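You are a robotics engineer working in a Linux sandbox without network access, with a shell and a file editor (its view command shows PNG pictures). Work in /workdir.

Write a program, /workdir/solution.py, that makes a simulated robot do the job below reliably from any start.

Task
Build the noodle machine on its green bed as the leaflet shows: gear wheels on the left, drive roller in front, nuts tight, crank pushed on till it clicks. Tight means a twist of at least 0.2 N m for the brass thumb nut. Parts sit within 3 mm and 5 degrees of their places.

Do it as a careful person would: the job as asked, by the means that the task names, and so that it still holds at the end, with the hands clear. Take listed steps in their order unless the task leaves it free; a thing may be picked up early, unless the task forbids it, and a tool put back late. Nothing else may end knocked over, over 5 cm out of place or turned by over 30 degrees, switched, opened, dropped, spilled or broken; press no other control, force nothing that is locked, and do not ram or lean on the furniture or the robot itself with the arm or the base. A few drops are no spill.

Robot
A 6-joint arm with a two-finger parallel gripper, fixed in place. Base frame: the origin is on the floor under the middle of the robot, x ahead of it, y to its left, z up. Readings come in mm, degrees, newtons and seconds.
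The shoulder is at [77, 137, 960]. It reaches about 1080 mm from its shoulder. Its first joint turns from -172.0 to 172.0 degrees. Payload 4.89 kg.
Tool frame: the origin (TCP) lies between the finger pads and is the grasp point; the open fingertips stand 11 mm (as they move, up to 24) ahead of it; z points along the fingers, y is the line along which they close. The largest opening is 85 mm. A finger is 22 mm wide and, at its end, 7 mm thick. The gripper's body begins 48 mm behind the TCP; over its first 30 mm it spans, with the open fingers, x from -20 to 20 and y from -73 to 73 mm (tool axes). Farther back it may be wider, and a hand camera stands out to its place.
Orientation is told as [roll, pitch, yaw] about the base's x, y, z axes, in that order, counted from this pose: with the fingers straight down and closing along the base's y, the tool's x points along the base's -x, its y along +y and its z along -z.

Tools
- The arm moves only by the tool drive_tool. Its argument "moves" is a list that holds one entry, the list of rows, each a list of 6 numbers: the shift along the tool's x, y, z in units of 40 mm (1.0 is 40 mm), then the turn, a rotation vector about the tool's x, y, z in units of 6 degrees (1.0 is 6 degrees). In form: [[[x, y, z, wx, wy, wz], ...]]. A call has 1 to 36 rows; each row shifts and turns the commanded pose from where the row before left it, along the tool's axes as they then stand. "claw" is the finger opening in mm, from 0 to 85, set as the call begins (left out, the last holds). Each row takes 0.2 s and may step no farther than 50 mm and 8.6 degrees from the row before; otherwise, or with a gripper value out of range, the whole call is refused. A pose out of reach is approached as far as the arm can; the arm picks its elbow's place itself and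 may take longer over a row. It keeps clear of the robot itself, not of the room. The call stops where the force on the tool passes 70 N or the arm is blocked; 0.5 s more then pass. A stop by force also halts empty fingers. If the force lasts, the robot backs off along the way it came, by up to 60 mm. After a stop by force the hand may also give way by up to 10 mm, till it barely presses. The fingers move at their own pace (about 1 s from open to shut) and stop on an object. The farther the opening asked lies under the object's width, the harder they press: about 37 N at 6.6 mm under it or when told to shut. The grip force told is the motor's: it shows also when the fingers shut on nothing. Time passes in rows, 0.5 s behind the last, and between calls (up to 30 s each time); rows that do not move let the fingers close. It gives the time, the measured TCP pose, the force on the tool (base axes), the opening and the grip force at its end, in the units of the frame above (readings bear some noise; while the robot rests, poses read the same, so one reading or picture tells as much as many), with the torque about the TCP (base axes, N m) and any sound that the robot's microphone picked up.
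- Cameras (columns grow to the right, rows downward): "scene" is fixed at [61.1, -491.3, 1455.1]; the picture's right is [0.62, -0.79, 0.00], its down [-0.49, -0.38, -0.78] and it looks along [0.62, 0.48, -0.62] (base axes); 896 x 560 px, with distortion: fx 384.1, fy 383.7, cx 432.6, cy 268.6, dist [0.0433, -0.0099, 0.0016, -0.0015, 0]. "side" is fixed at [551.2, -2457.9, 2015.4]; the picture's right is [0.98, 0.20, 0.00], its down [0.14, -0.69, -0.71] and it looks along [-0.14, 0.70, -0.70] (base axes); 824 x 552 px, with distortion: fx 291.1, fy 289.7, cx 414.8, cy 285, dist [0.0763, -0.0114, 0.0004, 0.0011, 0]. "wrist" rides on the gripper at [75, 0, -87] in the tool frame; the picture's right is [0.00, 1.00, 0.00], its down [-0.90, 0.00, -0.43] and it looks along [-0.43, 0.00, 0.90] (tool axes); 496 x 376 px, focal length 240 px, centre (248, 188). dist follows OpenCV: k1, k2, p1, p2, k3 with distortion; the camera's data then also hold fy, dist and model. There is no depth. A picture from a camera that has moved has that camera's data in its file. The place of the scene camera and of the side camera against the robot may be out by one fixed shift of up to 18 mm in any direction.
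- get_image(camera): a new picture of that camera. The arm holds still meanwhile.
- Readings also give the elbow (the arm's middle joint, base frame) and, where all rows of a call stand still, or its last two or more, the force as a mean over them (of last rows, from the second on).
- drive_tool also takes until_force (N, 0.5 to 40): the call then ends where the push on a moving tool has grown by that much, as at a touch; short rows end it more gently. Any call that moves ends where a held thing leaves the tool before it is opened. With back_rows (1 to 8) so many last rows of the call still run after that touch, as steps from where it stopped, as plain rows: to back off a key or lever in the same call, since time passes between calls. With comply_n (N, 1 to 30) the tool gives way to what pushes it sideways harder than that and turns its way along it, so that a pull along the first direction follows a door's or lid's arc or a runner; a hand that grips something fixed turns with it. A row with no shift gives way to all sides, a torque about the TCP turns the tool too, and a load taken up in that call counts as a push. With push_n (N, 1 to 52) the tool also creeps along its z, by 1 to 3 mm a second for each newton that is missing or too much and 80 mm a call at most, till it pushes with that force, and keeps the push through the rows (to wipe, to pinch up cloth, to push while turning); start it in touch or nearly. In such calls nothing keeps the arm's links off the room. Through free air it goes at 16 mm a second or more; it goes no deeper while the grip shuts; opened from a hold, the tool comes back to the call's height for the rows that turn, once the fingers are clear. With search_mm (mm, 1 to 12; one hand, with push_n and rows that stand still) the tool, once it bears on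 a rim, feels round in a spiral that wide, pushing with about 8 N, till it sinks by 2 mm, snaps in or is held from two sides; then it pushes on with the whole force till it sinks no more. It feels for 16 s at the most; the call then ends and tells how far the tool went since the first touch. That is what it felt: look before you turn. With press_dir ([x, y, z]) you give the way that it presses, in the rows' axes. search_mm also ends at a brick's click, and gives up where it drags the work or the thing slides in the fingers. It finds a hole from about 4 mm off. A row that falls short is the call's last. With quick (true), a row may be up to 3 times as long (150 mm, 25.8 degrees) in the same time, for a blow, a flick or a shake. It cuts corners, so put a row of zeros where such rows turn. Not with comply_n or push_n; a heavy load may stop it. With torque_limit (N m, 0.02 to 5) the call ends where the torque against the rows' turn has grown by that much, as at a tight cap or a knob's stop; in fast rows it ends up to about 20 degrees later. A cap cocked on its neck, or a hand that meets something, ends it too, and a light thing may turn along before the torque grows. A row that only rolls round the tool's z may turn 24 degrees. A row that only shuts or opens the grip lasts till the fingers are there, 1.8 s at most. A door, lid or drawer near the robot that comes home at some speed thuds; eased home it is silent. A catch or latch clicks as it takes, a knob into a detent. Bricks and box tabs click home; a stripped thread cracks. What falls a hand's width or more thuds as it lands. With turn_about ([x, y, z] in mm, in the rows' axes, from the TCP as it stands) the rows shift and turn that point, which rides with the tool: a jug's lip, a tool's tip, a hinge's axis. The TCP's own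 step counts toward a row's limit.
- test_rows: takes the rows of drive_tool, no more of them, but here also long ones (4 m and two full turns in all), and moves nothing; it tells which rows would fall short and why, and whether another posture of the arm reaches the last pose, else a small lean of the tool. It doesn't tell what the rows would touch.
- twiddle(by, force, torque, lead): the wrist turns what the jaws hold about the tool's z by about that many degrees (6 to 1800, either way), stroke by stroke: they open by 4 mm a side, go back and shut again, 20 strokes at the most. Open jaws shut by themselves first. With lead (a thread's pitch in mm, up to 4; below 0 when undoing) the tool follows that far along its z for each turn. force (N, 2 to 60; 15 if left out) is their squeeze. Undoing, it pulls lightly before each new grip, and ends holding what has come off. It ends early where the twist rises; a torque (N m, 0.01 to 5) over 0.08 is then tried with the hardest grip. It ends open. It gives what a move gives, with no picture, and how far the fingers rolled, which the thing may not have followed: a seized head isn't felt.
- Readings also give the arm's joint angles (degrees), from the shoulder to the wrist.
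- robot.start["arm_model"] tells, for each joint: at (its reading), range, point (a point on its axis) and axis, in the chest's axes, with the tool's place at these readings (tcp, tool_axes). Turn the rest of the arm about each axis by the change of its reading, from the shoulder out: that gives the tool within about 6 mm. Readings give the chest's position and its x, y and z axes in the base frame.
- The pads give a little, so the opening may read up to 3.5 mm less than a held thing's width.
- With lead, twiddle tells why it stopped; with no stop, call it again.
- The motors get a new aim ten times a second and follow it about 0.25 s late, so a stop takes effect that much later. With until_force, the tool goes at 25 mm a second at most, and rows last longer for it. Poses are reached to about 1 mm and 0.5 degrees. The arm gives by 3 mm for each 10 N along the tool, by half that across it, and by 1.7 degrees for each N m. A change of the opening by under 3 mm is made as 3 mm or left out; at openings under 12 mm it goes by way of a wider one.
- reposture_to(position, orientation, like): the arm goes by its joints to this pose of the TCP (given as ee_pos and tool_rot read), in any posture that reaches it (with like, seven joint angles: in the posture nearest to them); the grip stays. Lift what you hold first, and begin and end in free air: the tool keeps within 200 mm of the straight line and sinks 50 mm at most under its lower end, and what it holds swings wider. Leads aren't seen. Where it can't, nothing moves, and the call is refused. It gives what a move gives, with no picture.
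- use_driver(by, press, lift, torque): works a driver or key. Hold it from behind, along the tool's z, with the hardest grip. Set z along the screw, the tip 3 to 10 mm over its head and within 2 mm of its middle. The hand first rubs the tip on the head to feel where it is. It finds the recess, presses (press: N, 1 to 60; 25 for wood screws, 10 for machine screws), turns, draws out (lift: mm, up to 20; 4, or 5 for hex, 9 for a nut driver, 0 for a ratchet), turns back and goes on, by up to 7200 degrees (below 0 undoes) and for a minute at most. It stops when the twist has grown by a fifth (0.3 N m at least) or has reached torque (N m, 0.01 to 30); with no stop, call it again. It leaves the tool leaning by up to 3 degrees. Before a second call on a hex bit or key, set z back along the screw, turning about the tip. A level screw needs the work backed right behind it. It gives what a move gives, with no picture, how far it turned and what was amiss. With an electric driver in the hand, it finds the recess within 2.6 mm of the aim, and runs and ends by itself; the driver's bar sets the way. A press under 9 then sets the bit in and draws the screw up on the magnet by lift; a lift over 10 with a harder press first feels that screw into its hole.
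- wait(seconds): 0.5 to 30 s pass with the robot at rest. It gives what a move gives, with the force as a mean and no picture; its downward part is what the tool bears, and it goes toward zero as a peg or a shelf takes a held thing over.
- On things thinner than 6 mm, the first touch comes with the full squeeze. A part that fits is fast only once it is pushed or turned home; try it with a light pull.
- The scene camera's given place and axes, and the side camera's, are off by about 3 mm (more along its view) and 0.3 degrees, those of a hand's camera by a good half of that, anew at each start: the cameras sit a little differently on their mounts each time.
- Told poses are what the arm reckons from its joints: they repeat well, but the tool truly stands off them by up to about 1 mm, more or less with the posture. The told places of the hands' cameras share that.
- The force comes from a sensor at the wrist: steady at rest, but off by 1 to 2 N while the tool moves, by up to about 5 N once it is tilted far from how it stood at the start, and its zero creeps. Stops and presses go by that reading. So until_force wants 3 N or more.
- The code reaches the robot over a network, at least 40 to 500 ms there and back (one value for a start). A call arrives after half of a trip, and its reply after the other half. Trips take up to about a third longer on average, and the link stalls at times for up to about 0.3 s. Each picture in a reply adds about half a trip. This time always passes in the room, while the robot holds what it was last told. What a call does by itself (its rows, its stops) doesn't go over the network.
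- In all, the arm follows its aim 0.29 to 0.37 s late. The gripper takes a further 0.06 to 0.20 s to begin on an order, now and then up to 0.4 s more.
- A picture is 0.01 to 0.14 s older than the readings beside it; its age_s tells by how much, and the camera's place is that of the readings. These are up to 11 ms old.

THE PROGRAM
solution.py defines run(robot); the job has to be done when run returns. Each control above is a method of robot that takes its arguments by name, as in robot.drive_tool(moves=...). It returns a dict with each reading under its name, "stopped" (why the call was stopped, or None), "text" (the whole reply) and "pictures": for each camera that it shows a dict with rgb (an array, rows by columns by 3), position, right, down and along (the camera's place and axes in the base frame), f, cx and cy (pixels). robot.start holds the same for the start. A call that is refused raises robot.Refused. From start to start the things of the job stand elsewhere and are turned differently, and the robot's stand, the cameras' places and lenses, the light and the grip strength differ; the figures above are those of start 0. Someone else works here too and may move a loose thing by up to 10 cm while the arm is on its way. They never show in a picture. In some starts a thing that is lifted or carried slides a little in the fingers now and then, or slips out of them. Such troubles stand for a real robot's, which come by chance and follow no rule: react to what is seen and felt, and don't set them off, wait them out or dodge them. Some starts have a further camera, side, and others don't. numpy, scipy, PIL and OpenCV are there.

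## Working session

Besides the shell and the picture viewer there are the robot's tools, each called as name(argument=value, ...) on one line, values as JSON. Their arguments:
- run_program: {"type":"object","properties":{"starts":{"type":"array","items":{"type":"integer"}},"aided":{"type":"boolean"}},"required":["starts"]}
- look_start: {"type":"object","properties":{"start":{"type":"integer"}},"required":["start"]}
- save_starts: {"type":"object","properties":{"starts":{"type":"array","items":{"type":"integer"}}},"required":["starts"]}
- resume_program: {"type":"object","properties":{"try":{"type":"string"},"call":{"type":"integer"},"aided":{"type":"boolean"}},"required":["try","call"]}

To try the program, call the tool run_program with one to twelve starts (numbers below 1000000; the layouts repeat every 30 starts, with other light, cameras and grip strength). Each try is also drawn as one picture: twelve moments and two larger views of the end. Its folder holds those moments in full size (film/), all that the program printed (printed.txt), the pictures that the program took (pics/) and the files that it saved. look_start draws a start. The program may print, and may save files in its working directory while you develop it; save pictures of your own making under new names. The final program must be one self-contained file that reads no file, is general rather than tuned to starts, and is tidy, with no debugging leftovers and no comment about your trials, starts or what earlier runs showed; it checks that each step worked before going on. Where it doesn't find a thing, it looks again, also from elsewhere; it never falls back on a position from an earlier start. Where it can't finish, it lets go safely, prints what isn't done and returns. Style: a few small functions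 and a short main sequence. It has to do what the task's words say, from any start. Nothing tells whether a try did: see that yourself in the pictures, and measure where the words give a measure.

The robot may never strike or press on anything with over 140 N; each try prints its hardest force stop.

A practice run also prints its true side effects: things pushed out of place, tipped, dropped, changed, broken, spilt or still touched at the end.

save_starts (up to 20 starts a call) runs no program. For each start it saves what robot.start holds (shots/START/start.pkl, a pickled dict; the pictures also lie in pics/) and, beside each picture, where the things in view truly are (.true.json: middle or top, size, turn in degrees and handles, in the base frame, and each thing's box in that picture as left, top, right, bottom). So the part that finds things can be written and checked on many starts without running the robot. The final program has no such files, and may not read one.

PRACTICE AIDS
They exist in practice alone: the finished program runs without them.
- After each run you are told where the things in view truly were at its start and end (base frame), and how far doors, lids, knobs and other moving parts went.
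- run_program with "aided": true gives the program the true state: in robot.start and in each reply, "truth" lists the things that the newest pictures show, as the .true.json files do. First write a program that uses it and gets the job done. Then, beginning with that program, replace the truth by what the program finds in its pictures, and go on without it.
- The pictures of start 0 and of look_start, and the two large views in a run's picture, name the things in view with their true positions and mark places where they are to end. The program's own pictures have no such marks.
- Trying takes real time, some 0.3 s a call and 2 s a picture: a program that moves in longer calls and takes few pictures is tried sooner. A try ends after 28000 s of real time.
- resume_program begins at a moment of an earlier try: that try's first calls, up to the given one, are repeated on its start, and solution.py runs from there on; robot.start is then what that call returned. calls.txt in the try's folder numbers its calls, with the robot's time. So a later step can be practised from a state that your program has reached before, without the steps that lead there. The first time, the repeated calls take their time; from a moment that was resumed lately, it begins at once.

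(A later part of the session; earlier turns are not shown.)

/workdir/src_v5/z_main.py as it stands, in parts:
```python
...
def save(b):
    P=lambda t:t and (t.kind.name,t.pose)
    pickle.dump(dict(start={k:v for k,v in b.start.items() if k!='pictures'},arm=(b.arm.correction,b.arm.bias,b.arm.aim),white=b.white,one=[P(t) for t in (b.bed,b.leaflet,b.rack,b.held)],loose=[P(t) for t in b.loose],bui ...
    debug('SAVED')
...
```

```bash
cd /workdir; cat src/h_work.py src/z_main.py
```

```text
# ---------------------------------------------------------------- handling

IN_HAND = (3, 0.6, 3, 2, 4, 1.5)
SLIPS = ([(x, z, 0) for x, z in itertools.product((0, 8, -8), (0, 6, 12, 18))]
         + [(0, z, swing) for z, swing in itertools.product((2, 12), (10, -10, 22, -22))])
FREE = (2, 2, 2, 2, 2, 2)
TIGHT, PITCH = 0.35, 1.25


class Fitter(Bench):
    """Takes parts from the table and sets them into the machine."""

    def __init__(self, arm):
        super().__init__(arm)
        self.missed, self.least_room = [], 1

    def fall(self, job, seat, tool, width, but=()):
        """How far above its seat a part has to be let go for the fingers to have room, or None."""
        for height in np.arange(job.stop, job.fall + 0.1, 0.5):
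            if all(self.clearance(self.bed.pose @ job.before(seat, height) @ tool, opening, but) > 0.3
                   for opening in (width + 4, width)):
                return height
        return None

    def grip_room(self, thing, grip):
        """The clearance that the hand has on its way to a grip."""
        tool = thing.pose @ grip.start
        if tool[2, 2] > -0.45 or self.arm.kinematics.solve(shift(z=50) @ tool) is None:
            return -100.0
        return min(self.clearance(tool @ shift(z=-back), grip.opening, [thing]) + back / 20 for back in (0, 40))

    def choose(self, job, things):
        """The part, the grip and the seat that leave the hand the most room, or None."""
        best = np.inf, None
        for grip, thing in itertools.product(job.grips, things):
            cost = grip.cost + 3 * self.missed.count(grip)
            room = self.grip_room(thing, grip) if cost < best[0] else -100
            cost += 1.5 * max(5 - room, 0)
            for seat in job.seats if room > self.least_room and cost < best[0] else ():
                fall = self.fall(job, seat, grip.tool, grip.width, [thing])
                ends = [self.arm.kinematics.solve(pose) for pose in (
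                    thing.pose @ grip.start, self.bed.pose @ shift(z=130 - seat[2, 3] / 2) @ seat @ grip.tool)]
                if fall is not None and ends[1] is not None:
                    twist = max(abs(ends[0][5]), abs(ends[1][5]), 90) - 90
                    snug = 3 - self.clearance(self.bed.pose @ job.before(seat, fall) @ grip.tool, grip.width + 4)
                    total = cost + (fall - job.stop) / 5 + twist / 40 + max(snug, 0) / 2
                    best = min(best, (total, (thing, grip, seat)), key=lambda option: option[0])
        if best[1]: debug("choose", best[0], best[1][1].cost, best[1][1].width, best[1][1].tool[:3, 3], best[1][1].tool[:3, 2])
        return best[1]

    def sight(self, thing, grip):
        """Looks at a part from close over its grip, to see whether it is still there and just where."""
        tool = thing.pose @ grip.start
        for back in (110, 150, 190):
            if self.clearance(tool @ shift(z=-back), 85) > 16:
                self.travel(tool @ shift(z=-back), claw=85)
                view = self.arm.look()
                break
        else:
            view = self.look_at(thing.pose[:3, 3], 260)
        self.update(view)
        if thing not in self.loose:
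            raise Trouble(f"the {thing.kind.name} is not where it was")

    def check_hold(self, view):
        """Measures how the part lies in the fingers, also where it has slid or swung in them."""
        def attempt(guess):
            move, sure = fit([view], [Thing(self.held.kind, guess)], IN_HAND, (8, 5, 3, 2, 1.5), view.tool)
            return sure, move @ guess

        if self.held.shape.gleaming:
            return
        self.screened([view])
        pads = shift(z=fingertip(self.arm.width) - 7)
        slips = [view.tool @ pads @ shift(x, 0, z) @ turn(y=swing) @ inv(pads) @ self.held.pose
                 for x, z, swing in SLIPS]
        sure, pose = likeliest(attempt, view.tool @ self.held.pose, slips)
        debug("hold", sure, between(np.eye(4), inv(view.tool) @ pose @ inv(self.held.pose)), self.arm.width, self.arm.force)
        if sure < 0.33:
            raise Trouble(f"the {self.held.kind.name} does not show clearly in the fingers")
        snap(view, [Thing(self.held.kind, pose)])
        self.held.pose = inv(view.tool) @ pose

    def check_machine(self, view):
        """Measures where the machine stands, as seen from this posture of the arm."""
        machine = [self.bed, *self.built]
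        self.screened([view])
        if self.held:
            view.things.append((self.held.shape, view.tool @ self.held.pose))
        move, sure = fit([view], machine, (0.6, 0.6, 0.4, 0.01, 0.01, 0.2), (3, 2, 1.5))
        debug("machine", sure, between(self.bed.pose, move @ self.bed.pose))
        for thing in machine if sure > 0.3 else ():
            thing.pose = move @ thing.pose
        snap(view, machine)

    def pick(self, thing, grip):
        """Takes hold of a part and lifts it a little."""
        arm, tool = self.arm, thing.pose @ grip.start
        self.travel(tool @ shift(z=-35), claw=grip.opening)
        reached = arm.sink(tool, (0, 0), 2.5)
        if reached:
            arm.claw(0)
        debug("gripped", arm.width, arm.force, between(tool, arm.pose))
        if not (reached and max(1, grip.width - 3.5) < arm.width < grip.width + 2):
            self.missed.append(grip)
            self.forget(thing)
            self.let_go(grip.opening - 4)
            raise Trouble(f"the fingers did not close on the {thing.kind.name}")
        self.loose.remove(thing)
        self.held = Thing(thing.kind, shift(*between(arm.pose, tool)[:3] * (1, 0, 1)) @ inv(grip.tool))
        arm.grasp = arm.width
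        arm.move(shift(z=15) @ tool, 6)
        try:
            self.check_hold(arm.look())
            if norm(between(inv(grip.tool), self.held.pose)[:3]) > 12:
                raise Trouble(f"the {thing.kind.name} has slid in the fingers")
        except Trouble:
            self.set_down(tool)
            self.loose.append(thing)
            raise

    def aim_at(self, job, seat, distance):
        """The pose of the tool that has the held part a distance before a seat."""
        return self.bed.pose @ job.before(seat, distance) @ inv(self.held.pose)

    def bring(self, job, seat):
        """Carries the part to just before where it enters the machine, and sets it there by sight."""
        self.travel(self.aim_at(job, seat, job.entry + 13))
        view = self.arm.look()
        self.check_hold(view)
        self.check_machine(view)
        self.arm.align(self.aim_at(job, seat, job.entry + 3), self.held.pose[2, 3])

    def insert(self, job, seat, width):
        """Takes the part in as far as the fingers have room; where it catches, the hand feels for the way."""
        arm, way = self.arm, -self.bed.pose[:3, :3] @ job.out
        for _ in range(3):
            self.bring(job, seat)
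            fall = self.fall(job, seat, inv(self.held.pose), width)
            debug("fall", fall, between(self.aim_at(job, seat, job.entry + 3), arm.pose))
            if fall is None:
                raise Trouble(f"the {job.kind.name} has slid too far in the fingers")
            depth, slack = (fall, 1.5) if fall > job.stop else (fall - 1.5, 4)
            goal = self.aim_at(job, seat, depth)
            if arm.sink(goal, (8, 4), slack):
                debug("lowered", arm.short_of(goal, way), arm.force, bool(arm.reply["stopped"]))
                return
            arm.press(way, 8, search_mm=3)
            left = arm.short_of(goal, way)
            debug("searched", left, between(goal, arm.pose), arm.reply["stopped"])
            if left < slack or arm.sink(shift(*way * left) @ arm.aim, (8, 4), slack):
                return
            out = -way * (job.entry + 8 - depth - arm.short_of(goal, way))
            arm.move(shift(*out) @ arm.aim, 10)
        raise Trouble(f"the {job.kind.name} does not go in")

    def let_go(self, width):
        """Opens the fingers a little and draws them back."""
        arm = self.arm
        arm.claw(max(width + 4, 12))
        self.held = None
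        arm.move(arm.aim @ shift(z=-40), 12)

    def set_down(self, tool):
        """Lowers the hand to a pose till the held part touches, and lets it go."""
        self.arm.touch(shift(z=-3) @ tool, 4, (0, 12))
        self.let_go(self.arm.width + 2)

    def inspect(self, job, seat):
        """Looks where a part was let go, from a second side if it is not clearly in its seat."""
        views, yaw = [], heading(-self.arm.aim[:3, 0])
        if job.kind is CRANK:
            seat, yaw = SHAFT @ turn(x=-90), heading(self.bed.pose[:3, 1])
        for swing in (0, 70):
            views.append(self.look_at(apply(self.bed.pose @ seat, (0, 0, 0)), 230, yaw + swing))
            self.check_machine(views[-1])
            guesses = [guess for height in np.arange(job.stop, min(job.entry, 14) + 1, 3.5)
                       for guess in around(self.bed.pose @ job.before(seat, height), 4)]
            if job.kind is CRANK:
                guesses = [self.bed.pose @ SHAFT @ shift(x) @ turn(x=roll) for x in (1, 5) for roll in range(0, 360, 6)]
            findings = [locate(self.screened(views), job.kind, guess, self.white, FREE, (5, 3, 2, 1.5))
                        for guess in guesses]
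            sure, pose = surest((sure + 0.08 * (self.misfit(job, pose) < 1), pose) for sure, pose in findings)
            debug("inspect", job.name, sure, self.misfit(job, pose), between(self.bed.pose @ seat, pose))
            snap(views[-1], [Thing(job.kind, pose)])
            if sure > 0.5 and self.misfit(job, pose) < 0.8:
                break
        if sure > 0.36:
            self.loose.append(Thing(job.kind, pose))

    def misfit(self, job, pose):
        """How far a part is from where it slides to by itself; 1 is the most that counts as in place."""
        errors = []
        for seat in job.seats:
            target, axis = self.bed.pose @ job.before(seat, job.stop), job.kind.axis
            angle = norm(between(target, pose)[3:]) if axis is None else np.degrees(norm((target - pose)[:3, axis]))
            errors.append(max(norm(between(target, pose)[:3]) / job.play, angle / 4))
        return min(errors)

    def set_in(self, job):
        """Takes a part for a job, sets it into the machine and looks how it lies there."""
        things = self.at_hand(job.kind)
        things = [thing for thing in things if self.on_bed(thing.pose)] or things
        plan = self.choose(job, things)
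        if plan:
            self.sight(*plan[:2])
            plan = self.choose(job, plan[:1])
        if not plan:
            return self.turn_over(things[0])
        thing, grip, seat = plan
        self.pick(thing, grip)
        self.arm.heard = ""
        self.insert(job, seat, grip.width)
        if job.kind is CRANK and "snap" not in self.arm.heard:
            self.push_on()
        self.let_go(grip.width)
        self.inspect(job, seat)

    def on_bed(self, pose):
        return np.all(np.abs(apply(inv(self.bed.pose), pose[:3, 3])[:2]) < (100, 82))

    def screw_down(self, job, nut):
        """Turns a nut that sits on its post till it is down and the twist has twice risen to tight."""
        arm, seat, height, stops = self.arm, self.bed.pose @ job.seats[0], job.stop, 0
        yaw = turn(z=arm.kinematics.bearing(seat[:3, 3]))
        self.travel(level(seat) @ shift(z=height + 35) @ yaw @ NUT_GRIPS[0].tool, claw=36)
        for _ in range(8):
            arm.align(level(seat) @ shift(z=height + 0.5) @ turn(z=heading(-arm.pose[:3, 0])) @ NUT_GRIPS[0].tool)
            tight = arm.twiddle(by=900, force=15, torque=TIGHT, lead=PITCH)
            view = self.screened([arm.look()], [nut])
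            sure, nut.pose = surest(locate(view, NUT, shift(z=z) @ seat, self.white, (0.5, 0.5, 2, 0.01, 0.01, 0.01))
                                    for z in (0, 3, 6, 9))
            height = max(0, nut.pose[2, 3] - seat[2, 3])
            debug("nut", height, sure)
            stops = stops + 1 if tight else 0
            if stops > 1 and height < 3.5 or sure < 0.25:
                break
        arm.move(shift(z=40) @ arm.aim, 12)
        if stops < 2 or height > 3.5:
            self.loose.remove(nut)
            raise Trouble(f"the {job.name} does not screw down")

    def push_on(self):
        """Pushes the held crank on; where it does not click, a light lift tells whether it is on the shaft at all."""
        arm, out = self.arm, self.bed.pose[:3, 0]
        arm.press(-out, 20)
        arm.touch(shift(*out * 1.5) @ arm.aim, 30)
        rest = arm.aim
        if "snap" not in arm.heard:
            on_shaft = arm.touch(shift(*out + 4 * EZ) @ rest, 5, (5, 0))
            arm.move(rest if on_shaft else shift(*out * 25) @ rest, 10)
            if not on_shaft:
                raise Trouble("the crank has missed its shaft")

    def push_home(self):
        """Pushes on the crank's hub with the shut fingers till it clicks."""
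        arm, way = self.arm, -self.bed.pose[:3, 0]
        tool = self.bed.pose @ SHAFT @ shift(26 + 11, 0, -6) @ turn(z=180) @ DOWN @ shift(z=-fingertip(0))
        self.travel(shift(*-way * 25) @ tool, claw=0)
        arm.touch(shift(*way * 3) @ tool, 8)
        for force in (20, 35, 50):
            if "snap" not in arm.heard:
                arm.press(way, force)
        debug("pushed", arm.heard, arm.short_of(tool, way))
        arm.move(shift(*-way * 25) @ tool, 10)
        if "snap" not in arm.heard:
            raise Trouble("the crank does not click")

    def free_place(self, kind, rest, tool, width):
        """A place at which a part that is held in some way can be left at rest, and taken on from; or None."""
        onward = onward_grips(kind, rest)
        for place in self.free_places(kind, rest) if kind is COMB or is_steep(rest @ tool) else ():
            if (place @ tool)[2, 2] < -0.6 and all(
                    self.clearance(place @ tool @ shift(z=-back), width) > 2 + back / 8 for back in (0, 40)):
                if kind is COMB or any(self.grip_room(Thing(kind, place), grip) > 3 for grip in onward):
                    return place
        return None

    def put_down(self, rests):
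        """Sets the held part down gently, out of the way, in the first of the rests that there is room for."""
        arm, kind = self.arm, self.held.kind
        places = (self.free_place(kind, rest, inv(self.held.pose), arm.width + 8) for rest in rests)
        place = next((place for place in places if place is not None), None)
        if place is None:
            raise Trouble(f"there is no place to put the {kind.name} down")
        self.travel(shift(z=30) @ place @ inv(self.held.pose))
        with contextlib.suppress(Trouble):
            self.check_hold(arm.look())
        tool = place @ inv(self.held.pose)
        arm.align(shift(z=25) @ tool)
        self.set_down(tool)
        debug("put down", place[:3, 3], place[2, :3])
        if lies_plain(kind, place):
            self.loose.append(Thing(kind, place))

    def regrip(self, thing):
        """A grip by which a part can be put down as near to upright as may be, or None."""
        rooms = [(self.grip_room(thing, grip), grip) for grip in GRIPS[thing.kind]]
        merits = [(min(room, 4) - 3 * self.missed.count(grip), grip) for room, grip in rooms if room > self.least_room]
        cleared = copy.copy(self)
        cleared.loose = [other for other in self.loose if other is not thing]
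        for rest in thing.kind.ways:
            options = [(merit - 6 * max((thing.pose @ grip.start)[2, 2], (rest @ grip.tool)[2, 2]), grip)
                       for merit, grip in merits if thing.kind is COMB or is_steep(rest @ grip.tool)]
            for _, grip in best_first(options)[:4]:
                if cleared.free_place(thing.kind, rest, grip.tool, grip.width + 8) is not None:
                    return grip
        return None

    def turn_over(self, thing):
        """Lays a part that offers no grip for its job down in a better way, or else clears a neighbour away."""
        gaps = [(-gap((thing.shape, thing.pose), (other.shape, other.pose), 50), other)
                for other in self.loose if other not in (thing, *self.racked())]
        for part in [thing] + [other for nearness, other in best_first(gaps)[:2] if nearness > -50]:
            self.shunned = [] if part is thing else [part]
            grip = self.regrip(part)
            debug("turn over", part.kind.name, part.pose[:3, 3], part.pose[2, :3], grip and grip.width)
            if grip:
                self.sight(part, grip)
                self.pick(part, grip)
                return self.put_down(part.kind.ways)
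        self.forget(thing)
        self.least_room = max(self.least_room - 2.5, -4)
        raise Trouble(f"there is no free grip on the {thing.kind.name}")

    def recover(self, job):
        """Empties the hand and finds out where the parts lie now: near the hand, else on the whole table."""
        if self.arm.grasp:
            self.put_down(self.held.kind.ways)
        self.held, spot = None, self.last_seen.pop(job.kind, self.arm.pose[:3, 3])
        if job.kind in self.missing() and self.on_bed(shift(*spot)):
            self.inspect(job, job.seats[0])
        if not self.placed(job):
            self.look_round(spot, job.kind)
        if job.kind in self.missing() and not self.placed(job):
            self.survey(job.kind)
        if not self.at_hand(job.kind):
            raise Trouble(f"a {job.kind.name} is not to be found")

    def complete(self, job):
        """Does a step of the leaflet, again if need be, till its part is seen in place."""
        self.missed, self.shunned, self.least_room = [], [], 1
        reason = f"the {job.name} does not stay in its place"
        for attempt in range(12):
            try:
                if attempt or not self.at_hand(job.kind):
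                    self.recover(job)
                if not self.placed(job):
                    self.set_in(job)
                for thing in self.placed(job)[:1]:
                    if job.kind is NUT:
                        self.screw_down(job, thing)
                    if job.kind is CRANK and "snap" not in self.arm.heard:
                        self.push_home()
                    self.loose.remove(thing)
                    self.built.append(thing)
                    return
            except Trouble as trouble:
                debug("TROUBLE", job.name, trouble, self.arm.pose[:3, 3], self.arm.width)
                reason = trouble
        raise Trouble(reason)

    def placed(self, job):
        return [thing for thing in self.at_hand(job.kind) if self.misfit(job, thing.pose) < 1]

    def withdraw(self):
        """Puts down what the hand still holds, and takes the open hand up and out of the way."""
        with contextlib.suppress(Trouble):
            if self.arm.grasp:
                self.put_down(self.held.kind.ways)
        with contextlib.suppress(Trouble):
            if self.arm.grasp:
                self.set_down(shift(z=TABLE - self.arm.aim[2, 3]) @ self.arm.aim)
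            self.held = None
            if self.bed:
                self.travel(self.viewpoint(self.bed.pose[:3, 3], 400), claw=85)


def run(robot):
    fitter, jobs = Fitter(Arm(robot)), list(JOBS)
    try:
        fitter.find_bed()
        fitter.survey()
        while jobs:
            fitter.complete(jobs[0])
            del jobs[0]
    except Trouble as trouble:
        print(f"Stopped, as {trouble}. Not done: {', '.join(job.name for job in jobs)}.")
    fitter.withdraw()


import sys, os, pickle, json, time, traceback
np.set_printoptions(suppress=True,precision=2,linewidth=200)
LOG=None; CALLS=[0]; SN=[0]
def debug(*a):
    print(f'[{CALLS[0]}]',*[np.round(x,2) if isinstance(x,(float,np.ndarray,np.floating)) else x for x in a], file=LOG or sys.stdout, flush=True)
def snap(view,things):
    if LOG is None: return
    im=cv2.resize((255*(view.rgb[:,:,::-1].clip(0,255)/255)**0.75).astype(np.uint8),None,fx=2,fy=2,interpolation=cv2.INTER_CUBIC)
    for t in things:
        p,px,n=view.outline(t.shape,t.pose); o,c=view.find_edges(px,n,1.5)
        for q,oo,cc in zip(px,o,c):
            cv2.circle(im,tuple(int(v) for v in ((q+0.5)*32-8)),12,(0,255,0) if cc>0.4 and abs(oo)<0.8 else (0,0,255),-1,cv2.LINE_AA,4)
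    SN[0]+=1; cv2.imwrite(f's{CALLS[0]:03d}_{SN[0]:03d}.jpg',im[::-1,::-1])
class Counted:
    def __init__(self,robot): self.r=robot; self.start=robot.start; self.Refused=robot.Refused
    def __getattr__(self,n):
        f=getattr(self.r,n)
        def g(**k):
            CALLS[0]+=1; r=f(**k)
            with open('replies.txt','a') as o: print(f'[{CALLS[0]}]',n,{a:b for a,b in k.items() if a!='moves'},len(k.get('moves',[[]])[0]),r['text'].replace('\n',' | '),file=o)
            return r
        return g
KINDS={k.name:k for k in KIT+[BED,RACK,LEAFLET]}
def save(b):
    P=lambda t:t and (t.kind.name,t.pose)
    pickle.dump(dict(start={k:v for k,v in b.start.items() if k!='pictures'},arm=(b.arm.correction,b.arm.bias,b.arm.aim),white=b.white,one=[P(t) for t in (b.bed,b.leaflet,b.rack,b.held)],loose=[P(t) for t in b.loose],built=[P(t) for t in b.built],calls=CALLS[0]),open(f'state{CALLS[0]}.pkl','wb'))
    debug('SAVED')
def restore(robot,f):
    d=pickle.load(open(f,'rb')); now=robot.start; robot.start=d['start']; arm=Arm(robot); b=Fitter(arm); b.start=d['start']
    arm.correction,arm.bias,arm.aim=d['arm']
    if 'ee_pos' in now:
        arm.read(now); assert norm(between(arm.aim,arm.pose))<3,'replay differs'
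    else: arm.pose=arm.aim; arm.width=85; arm.joints=arm.kinematics.solve(arm.aim)
    T=lambda p:p and Thing(KINDS[p[0]],p[1])
    b.white=d['white']; b.bed,b.leaflet,b.rack,b.held=map(T,d['one']); b.loose=list(map(T,d['loose'])); b.built=list(map(T,d['built'])); CALLS[0]=d['calls']
    return b
plain_run=run
def run(robot):
    global LOG
    LOG=open('log.txt','w'); fresh='arm_model' in robot.start and robot.start.get('t',0)<0.1; robot=Counted(robot); t0=time.time()
    try:
        exec(EXP,dict(globals(),robot=robot,fresh=fresh))
    except Exception:
        traceback.print_exc(file=LOG); print(traceback.format_exc()[-300:])
    print('real',round(time.time()-t0))
```

```bash
cd /workdir; cat src/f_bench.py
```

```text
# ---------------------------------------------------------------- the bench

SURVEY = [(230, -90), (0, -90), (-230, -90), (-260, 110), (-260, 290), (0, 150), (230, 130)]
SURE = 0.48


def hand(tool, width, load=None):
    """The placed shapes of the hand and of its load."""
    return [(jaws_shape(round(width)), tool), (WRIST, tool)] + ([(load.shape, tool @ load.pose)] if load else [])


class Bench:
    """What stands where on the table, and how the hand gets round it."""

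    def __init__(self, arm):
        self.arm, self.white = arm, None
        self.bed = self.leaflet = self.rack = None
        self.loose, self.built = [], []
        self.held, self.last_seen = None, {}
        self.spots, self.shunned, self.vain = [], [], []
        self.stances = itertools.cycle([(370, 0), (330, 40), (330, -40), (290, 0)])

    def things(self, but=()):
        return [thing for thing in (self.bed, self.leaflet, self.rack, *self.loose, *self.built)
                if thing and thing not in but]

    def room(self, pieces, but=()):
        """How near placed shapes come to the table and the things on it."""
        gaps = [apply(pose, shape.cloud)[:, 2].min() - TABLE + 4 for shape, pose in pieces]
        return min(gaps + [gap(piece, (thing.shape, thing.pose)) for piece in pieces for thing in self.things(but)])

    def clearance(self, tool, width, but=(), load=None):
        """How near the arm, the hand and its load come to things; below 0 if the pose can't be taken."""
        joints = self.arm.kinematics.solve(tool)
        if joints is None:
            return -100.0
        links = self.arm.kinematics.links(joints)
        gaps = [links[:, 2].min() - TABLE - 60]
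        gaps += [thing.shape.distance(apply(inv(thing.pose), links), 90) for thing in self.things(self.loose)]
        return min(min(gaps) - LINK, self.room(hand(tool, width, load), but))

    def crossing(self, goal, bulge):
        """Poses that lead from the hand to a goal, on a level curve that bulges to one side."""
        kinematics, start = self.arm.kinematics, self.arm.aim
        a, b, way = self.arm.joints, kinematics.solve(goal), goal[:3, 3] - start[:3, 3]
        if b is None:
            raise Trouble("a place is out of reach")
        count = int(max((norm(way[:2]) + 2 * abs(bulge)) / 34, np.abs(b - a).sum() / 12)) + 1
        poses = []
        for share in np.arange(1, count) / count:
            poses.append(kinematics.forward(a + share * (b - a))[0])
            poses[-1][:3, 3] = start[:3, 3] + share * way + bulge * np.sin(np.pi * share) * unit(np.cross(EZ, way))
            poses[-1][2, 3] = min(start[2, 3], goal[2, 3])
        return [start, *poses, goal]

    def safe_height(self, pose, width):
        """How high the tool has to be at a place to clear all things, also parts that were not seen there."""
        lowest = min(apply(place, shape.cloud)[:, 2].min() for shape, place in hand(pose, width, self.held))
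        best = -np.inf, 0
        for rise in max(0, TABLE + 66 - lowest) + np.arange(0, 300, 12):
            room = self.clearance(shift(z=rise) @ pose, width, load=self.held)
            if room > best[0] + 1:
                best = room, rise
            if room > 14:
                break
        return pose[2, 3] + best[1]

    def route(self, goal, bulge, width):
        """The least clearance on a way to a goal that goes no higher than it has to, and that way."""
        poses = self.crossing(goal, bulge)
        heights = np.array([self.safe_height(pose, width) for pose in poses])
        heights = np.minimum(np.maximum.accumulate(heights), np.maximum.accumulate(heights[::-1])[::-1])
        inner = np.r_[0, heights[1:-1], 0]
        heights = np.max([heights, np.roll(inner, 1), np.roll(inner, -1)], axis=0)
        poses = [shift(z=height - pose[2, 3]) @ pose for height, pose in zip(heights, poses)]
        return min(self.clearance(pose, width, load=self.held) for pose in poses[1:]), poses

    def travel(self, goal, **options):
        """Takes the hand over everything to a goal."""
        best = 0.0, None
        for bulge in (0, 80, -80, 160, -160):
            best = max(best, self.route(goal, bulge, options.get("claw", self.arm.width)), key=lambda route: route[0])
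            if best[0] > 10:
                break
        if best[0] < 12 or bulge: debug("travel", best[0], bulge, best[1] and np.array([p[2, 3] for p in best[1]]).round())
        if best[1] is None:
            raise Trouble("there is no free way to a place")
        corners = [self.arm.aim, *best[1], goal]
        self.arm.follow([pose for a, b in zip(corners, corners[1:]) if norm(between(a, b)) > 0.05
                         for pose in waypoints(a, b, 38)], **options)

    def viewpoint(self, target, distance, yaw=None):
        """A free pose of the tool from which the camera sees a point from above."""
        bearing = self.arm.kinematics.bearing(target)
        for far, lean, more, swing in itertools.product((0, 80), (0, 10, 20, 30, 40), (0, 40), (0, -30, 30)):
            tool = turn(z=(bearing if yaw is None else yaw) + swing) @ turn(y=-lean) @ DOWN
            tool = shift(*target - apply(tool @ MOUNT, (0, -0.12 * distance, distance + far + more))) @ tool
            if self.clearance(tool, 85) > 15:
                return tool
        raise Trouble("there is no free view of a place")

    def look_at(self, target, distance, yaw=None):
        self.travel(self.viewpoint(np.array(target, float), distance, yaw), claw=85)
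        return self.arm.look()

    def screened(self, views, but=()):
        """The views, told which known things may hide others in them."""
        for view in views:
            view.things[1:] = [(thing.shape, thing.pose) for thing in self.things(but)]
        return views

    def find_bed(self):
        """Looks over the table from high up, in several directions if need be, and then closely at the bed."""
        for bearing in (0, -35, 35, -70, 70):
            self.travel(turn(z=bearing) @ shift(540, 0, 1200) @ DOWN, claw=85)
            view = self.arm.look()
            self.white = table_colour([view])
            sure, pose, *_ = surest(search([view], [apply(turn(z=bearing), (620, 0, 0))], [BED], self.white, 420))
            if sure > 0.55:
                self.bed = Thing(BED, pose if pose[:2, 1] @ pose[:2, 3] > 0 else pose @ turn(z=180))
                if self.calibrate():
                    return
        raise Trouble("the green bed is not to be seen")

    def calibrate(self):
        """Looks at the bed from several sides, to learn its pose and how the camera sits; tells whether it did."""
        bed, pads = self.bed.pose, pads_shape()
        views = [self.look_at(apply(bed, (0, 0, 45)), 270, heading(bed[:3, 1]) + swing)
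                 for swing in (90, 30, -30, -90)]
        bare = [copy.copy(view) for view in views]
        for view in bare:
            view.things = []

        def place(values):
            for view, twin in zip(views, bare):
                view.pose = twin.pose = view.told @ nudge(values[:6])
                yield view, BED.shape, bed @ nudge(values[6:])
                yield twin, pads, view.tool

        values, share, _ = settle(place, (2, 2, 2, 0.2, 0.2, 0.2, 8, 8, 1, 0.01, 0.01, 5), (8, 6, 4, 3, 2, 1.5, 1.5))
        if share < 0.5:
            return False
        self.arm.correction, self.bed.pose = nudge(values[:6]), bed @ nudge(values[6:])
        self.white = table_colour(views)
        debug("cal", values[:6], share, self.bed.pose[:3, 3], heading(self.bed.pose[:3, 1]), self.white, self.arm.bias)
        return True

    def missing(self):
        """The kinds of part of which not all are accounted for."""
        known = [thing.kind for thing in (*self.loose, *self.built, self.held) if thing]
        return [kind for kind in KIT if known.count(kind) < kind.count]

    def at_hand(self, kind):
        return [thing for thing in self.loose if thing.kind is kind]

    def forget(self, thing):
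        self.loose.remove(thing)
        self.last_seen[thing.kind] = thing.pose[:3, 3]

    def find_leaflet(self, views):
        guesses = [self.bed.pose @ shift(x, y, -14) for x in range(-20, 200, 12) for y in (240, 256, 272)]
        sure, pose = surest(locate(views, LEAFLET, guess, self.white, reaches=(6, 3, 1.5)) for guess in guesses)
        debug("leaflet", sure, (inv(self.bed.pose) @ pose)[:3, 3])
        if sure > 0.3:
            self.leaflet = Thing(LEAFLET, pose)

    def find_rack(self, views, spots):
        """Finds the rack by a comb in it, and with it the rollers and combs in their slots."""
        findings = []
        for _, comb, _ in search(views, spots, [COMB], self.white)[:3]:
            for (_, y, z), yaw in itertools.product(RACK_SLOTS[:2], (0, 180)):
                pose = comb @ turn(z=yaw) @ shift(0, -y, -z)
                group = [Thing(RACK, pose), *(Thing(kind, pose @ shift(0, y, z)) for kind, y, z in RACK_SLOTS)]
                near = sorted(views, key=lambda view: norm(view.pose[:3, 3] - pose[:3, 3]))[:3]
                move, sure = fit(near, group)
                findings.append((sure, [Thing(thing.kind, move @ thing.pose) for thing in group]))
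        sure, group = surest(findings)
        debug("rack", np.sort([f[0] for f in findings]))
        if sure > 0.42:
            self.rack = group[0]
            self.loose += group[1:]

    def take_stock(self, views, findings):
        """Adds the findings of missing parts that bear a closer fit, and that rest clear of other things."""
        for sure, pose, kind in findings:
            least = SURE * kind.clarity
            if sure > 0.7 * least and kind in self.missing() and self.is_clear(kind, pose):
                sigmas = UPRIGHT if lies_plain(kind, pose) else ASKEW
                closer = [locate(self.screened(views), kind, guess, self.white, sigmas, (2, 1.5, 1.5))
                          for guess in around(pose, 3) + rivals(kind, pose)]
                sure, pose = surest(finding for finding in closer if self.can_rest(kind, finding[1]))
                debug("found", kind.name, sure, *([pose[:3, 3], heading(pose[:3, 0]), pose[2, :3]] if sure else []))
                if sure > least:
                    self.loose.append(Thing(kind, pose))
                    if self.spots: snap(views[0], self.loose[-1:])

    def leeway(self, kind, pose):
        """How near a part comes to other things; the rack's shape has no slots, so at their height it is left out."""
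        return self.room([(kind.shape, pose)], [self.rack] if pose[2, 3] > TABLE + 26 else [])

    def is_clear(self, kind, pose):
        return self.leeway(kind, pose) > -3

    def hover(self, kind, pose):
        """How far a part is off the table and the things on it; below 0 where it would be inside them."""
        nearest = min(apply(pose, kind.shape.cloud)[:, 2].min() - TABLE, self.room([(kind.shape, pose)]))
        return nearest if nearest >= 0 else min(self.leeway(kind, pose), 0)

    def can_rest(self, kind, pose):
        return self.is_clear(kind, pose) and self.hover(kind, pose) < 4

    def is_double(self, views, kind, pose):
        """Whether a finding only shows a known part of its kind once more, at another depth."""
        spots, eyes = apply(pose, kind.spots), [view.pose[:3, 3] for view in views]
        return any(np.mean([thing.shape.hides(apply(inv(thing.pose), 2 * spots - eye), apply(inv(thing.pose), eye), -5)
                            for eye in eyes]) > 0.5 for thing in self.things() if thing.kind is kind)

    def fallen(self, views, spots, kind, radius):
        """Findings of a part that may lie any way, the likeliest first."""
        findings = search_fallen(self.screened(views), spots, kind, self.white, radius,
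                                 lambda pose: self.hover(kind, pose))
        return [(sure, pose, kind) for sure, pose in findings
                if sure > 0.3 * kind.clarity and self.can_rest(kind, pose) and not self.is_double(views, kind, pose)]

    def hunt(self, views, spots, kind):
        """Looks in the views for missing parts; those of a kind may have fallen, so they get a closer look."""
        others = [other for other in self.missing() if other is not kind]
        self.take_stock(views, search(self.screened(views), spots, others, self.white))
        looked = []
        for _, pose, _ in self.fallen(views, spots, kind, 200) if kind in self.missing() else ():
            middle = apply(pose, kind.shape.middle)
            is_new = all(norm(middle - spot) > 45 for spot in looked + self.vain)
            if is_new and len(looked) < 2 and kind in self.missing():
                debug("closer", kind.name, middle, pose[2, :3])
                looked.append(middle)
                with contextlib.suppress(Trouble):
                    close = self.look_from_sides(middle, 150 + 1.2 * kind.shape.radius)
                    self.take_stock(close, self.fallen(close, [middle] * 3, kind, 40)[:5])
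        self.vain = looked + self.vain[:3] if kind in self.missing() else []

    def survey(self, kind=None):
        """Looks over the whole table for all that is not accounted for, each time from other sides."""
        distance, swing = next(self.stances)
        spots = [apply(self.bed.pose, (x, y, 0)) for x, y in SURVEY]
        views = self.screened([self.look_at(spot, distance, self.arm.kinematics.bearing(spot) + swing)
                               for spot in spots])
        if not self.leaflet:
            self.find_leaflet(views)
        if not self.rack:
            self.find_rack(views, spots)
        self.hunt(views, spots, kind)
        self.spots = self.spots or [(a.pose[:2, 3] + b.pose[:2, 3]) / 2
                                    for a, b in itertools.combinations_with_replacement(self.loose, 2)]

    def look_from_sides(self, spot, distance, swing=0):
        return [self.look_at(spot, distance, self.arm.kinematics.bearing(spot) + swing + side) for side in (-60, 0, 60)]

    def look_round(self, spot, kind):
        """Looks round a spot for parts that have left their places or have come to lie there."""
        spot, (distance, swing) = np.r_[spot[:2], TABLE + 10], next(self.stances)
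        views = self.look_from_sides(spot, distance, swing / 2)
        for view in views:
            self.update(view, 450)
        self.hunt(views, [spot] * 3, kind)

    def racked(self):
        """The parts that lie in the slots of the rack."""
        slots = [(kind, self.rack.pose @ shift(0, y, z)) for kind, y, z in RACK_SLOTS] if self.rack else []
        return [thing for thing in self.loose
                if any(kind is thing.kind and norm(between(slot, thing.pose)[:3]) < 2.5 for kind, slot in slots)]

    def update(self, view, reach=330):
        """Checks the loose things that show in a view; those that have gone are forgotten."""
        racked = self.racked()
        if racked and view.shows(np.array([thing.pose[:3, 3] + 20 * EZ for thing in racked])).any():
            move, sure = fit(self.screened([view]), [self.rack, *racked], (2, 2, .5, .01, .01, 1))
            debug("rack", sure, between(self.rack.pose, move @ self.rack.pose))
            for thing in (self.rack, *racked) if sure > 0.4 else ():
                thing.pose = move @ thing.pose
        for thing in list(self.loose):
            self.screened([view], [thing])
            near = norm(thing.pose[:3, 3] - view.pose[:3, 3]) < reach
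            if near and view.shows(apply(thing.pose, thing.shape.cloud)).mean() > 0.75:
                sigmas = (0.3, 0.3, 0.2, 0.01, 0.01, 0.2) if thing in racked else (3, 3, 0.3, 0.01, 0.01, 3)
                sure, pose = likeliest(lambda guess: locate([view], thing.kind, guess, self.white, sigmas, (3, 2, 1.5)),
                                       thing.pose, [] if thing in racked else rivals(thing.kind, thing.pose))
                debug("  see", thing.kind.name, sure, between(thing.pose, pose)[[0, 1, 2, 5]])
                if sure > SURE - 0.15:
                    thing.pose = pose
                elif thing not in racked:
                    self.forget(thing)
        snap(view, self.loose)

    def open_spots(self):
        """Clear spots on the table between the places of the kit's parts, the roomiest first."""
        taken = np.vstack([apply(thing.pose, thing.shape.cloud)[:, :2] for thing in self.things() + self.shunned])
        spots = []
        for room, spot in best_first((norm(taken - spot, axis=1).min(), spot) for spot in self.spots):
            if room > 22 and all(norm(spot - other) > 20 for other in spots):
                spots.append(spot)
        return spots[:30]

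    def free_places(self, kind, rest):
        """Poses in which a part could be left: in the rack, on its rails (a comb rights itself there), or at rest."""
        slots = [self.rack.pose @ shift(0, y, z) for same, y, z in RACK_SLOTS if same is kind and self.rack]
        if kind is COMB:
            slots += [self.rack.pose @ shift(0, y, 47.5) @ turn(x=tilt) for y in (-18, -60, 20) for tilt in (54, -54)]
        yield from (place for slot in slots for place in either_way(slot) if self.is_clear(kind, place))
        if apply(rest, kind.shape.cloud)[:, 2].min() < 3:
            rest = shift(*-apply(rest, kind.shape.middle) * (1, 1, 0)) @ rest
            for spot, yaw in itertools.product(self.open_spots(), range(0, 360, 30)):
                place = shift(*spot, TABLE) @ turn(z=yaw) @ rest
                if self.room([(kind.shape, shift(z=8) @ place)]) > 8:
                    yield place
```

```bash
cd /workdir; python3 - <<'E'
from PIL import Image, ImageDraw
import glob,os
ss=[105,106,107,108,110,111,112,113,114]
# scene first / last
im=Image.new('RGB',(640*3,400*3))
for i,s in enumerate(ss):
    f=Image.open(f'runs/033_start{s}/film.png').convert('RGB')
    p=f.crop((640,600,1280,1000))
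    ImageDraw.Draw(p).text((5,5),str(s),fill=(255,255,0))
    im.paste(p,((i%3)*640,(i//3)*400))
im.save('/tmp/e_wrist.png')
im=Image.new('RGB',(2000,5*380))
for i,s in enumerate(ss):
    fs=sorted(glob.glob(f'runs/033_start{s}/film/*.png'))
    for j,f in enumerate((fs[0],fs[-1])):
        p=Image.open(f).convert('RGB')
        print(s,f,p.size)
        w,h=p.size
        p=p.resize((500,int(500*h/w)))
        ImageDraw.Draw(p).text((5,5),str(s)+' '+os.path.basename(f),fill=(255,255,0))
        im.paste(p,((i%2)*1000+j*500,(i//2)*380))
im.save('/tmp/e_scene.png')
E
```

```text
105 runs/033_start105/film/00_0s.png (640, 400)
105 runs/033_start105/film/11_1550s.png (640, 400)
106 runs/033_start106/film/00_0s.png (640, 400)
106 runs/033_start106/film/11_1547s.png (640, 400)
107 runs/033_start107/film/00_0s.png (640, 400)
107 runs/033_start107/film/11_1800s.png (640, 400)
108 runs/033_start108/film/00_0s.png (640, 400)
108 runs/033_start108/film/11_2458s.png (640, 400)
110 runs/033_start110/film/00_0s.png (640, 400)
110 runs/033_start110/film/11_2007s.png (640, 400)
111 runs/033_start111/film/00_0s.png (640, 400)
111 runs/033_start111/film/11_1459s.png (640, 400)
112 runs/033_start112/film/00_0s.png (640, 400)
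112 runs/033_start112/film/11_1676s.png (640, 400)
113 runs/033_start113/film/00_0s.png (640, 400)
113 runs/033_start113/film/11_1648s.png (640, 400)
114 runs/033_start114/film/00_0s.png (640, 400)
114 runs/033_start114/film/11_1516s.png (640, 400)
```

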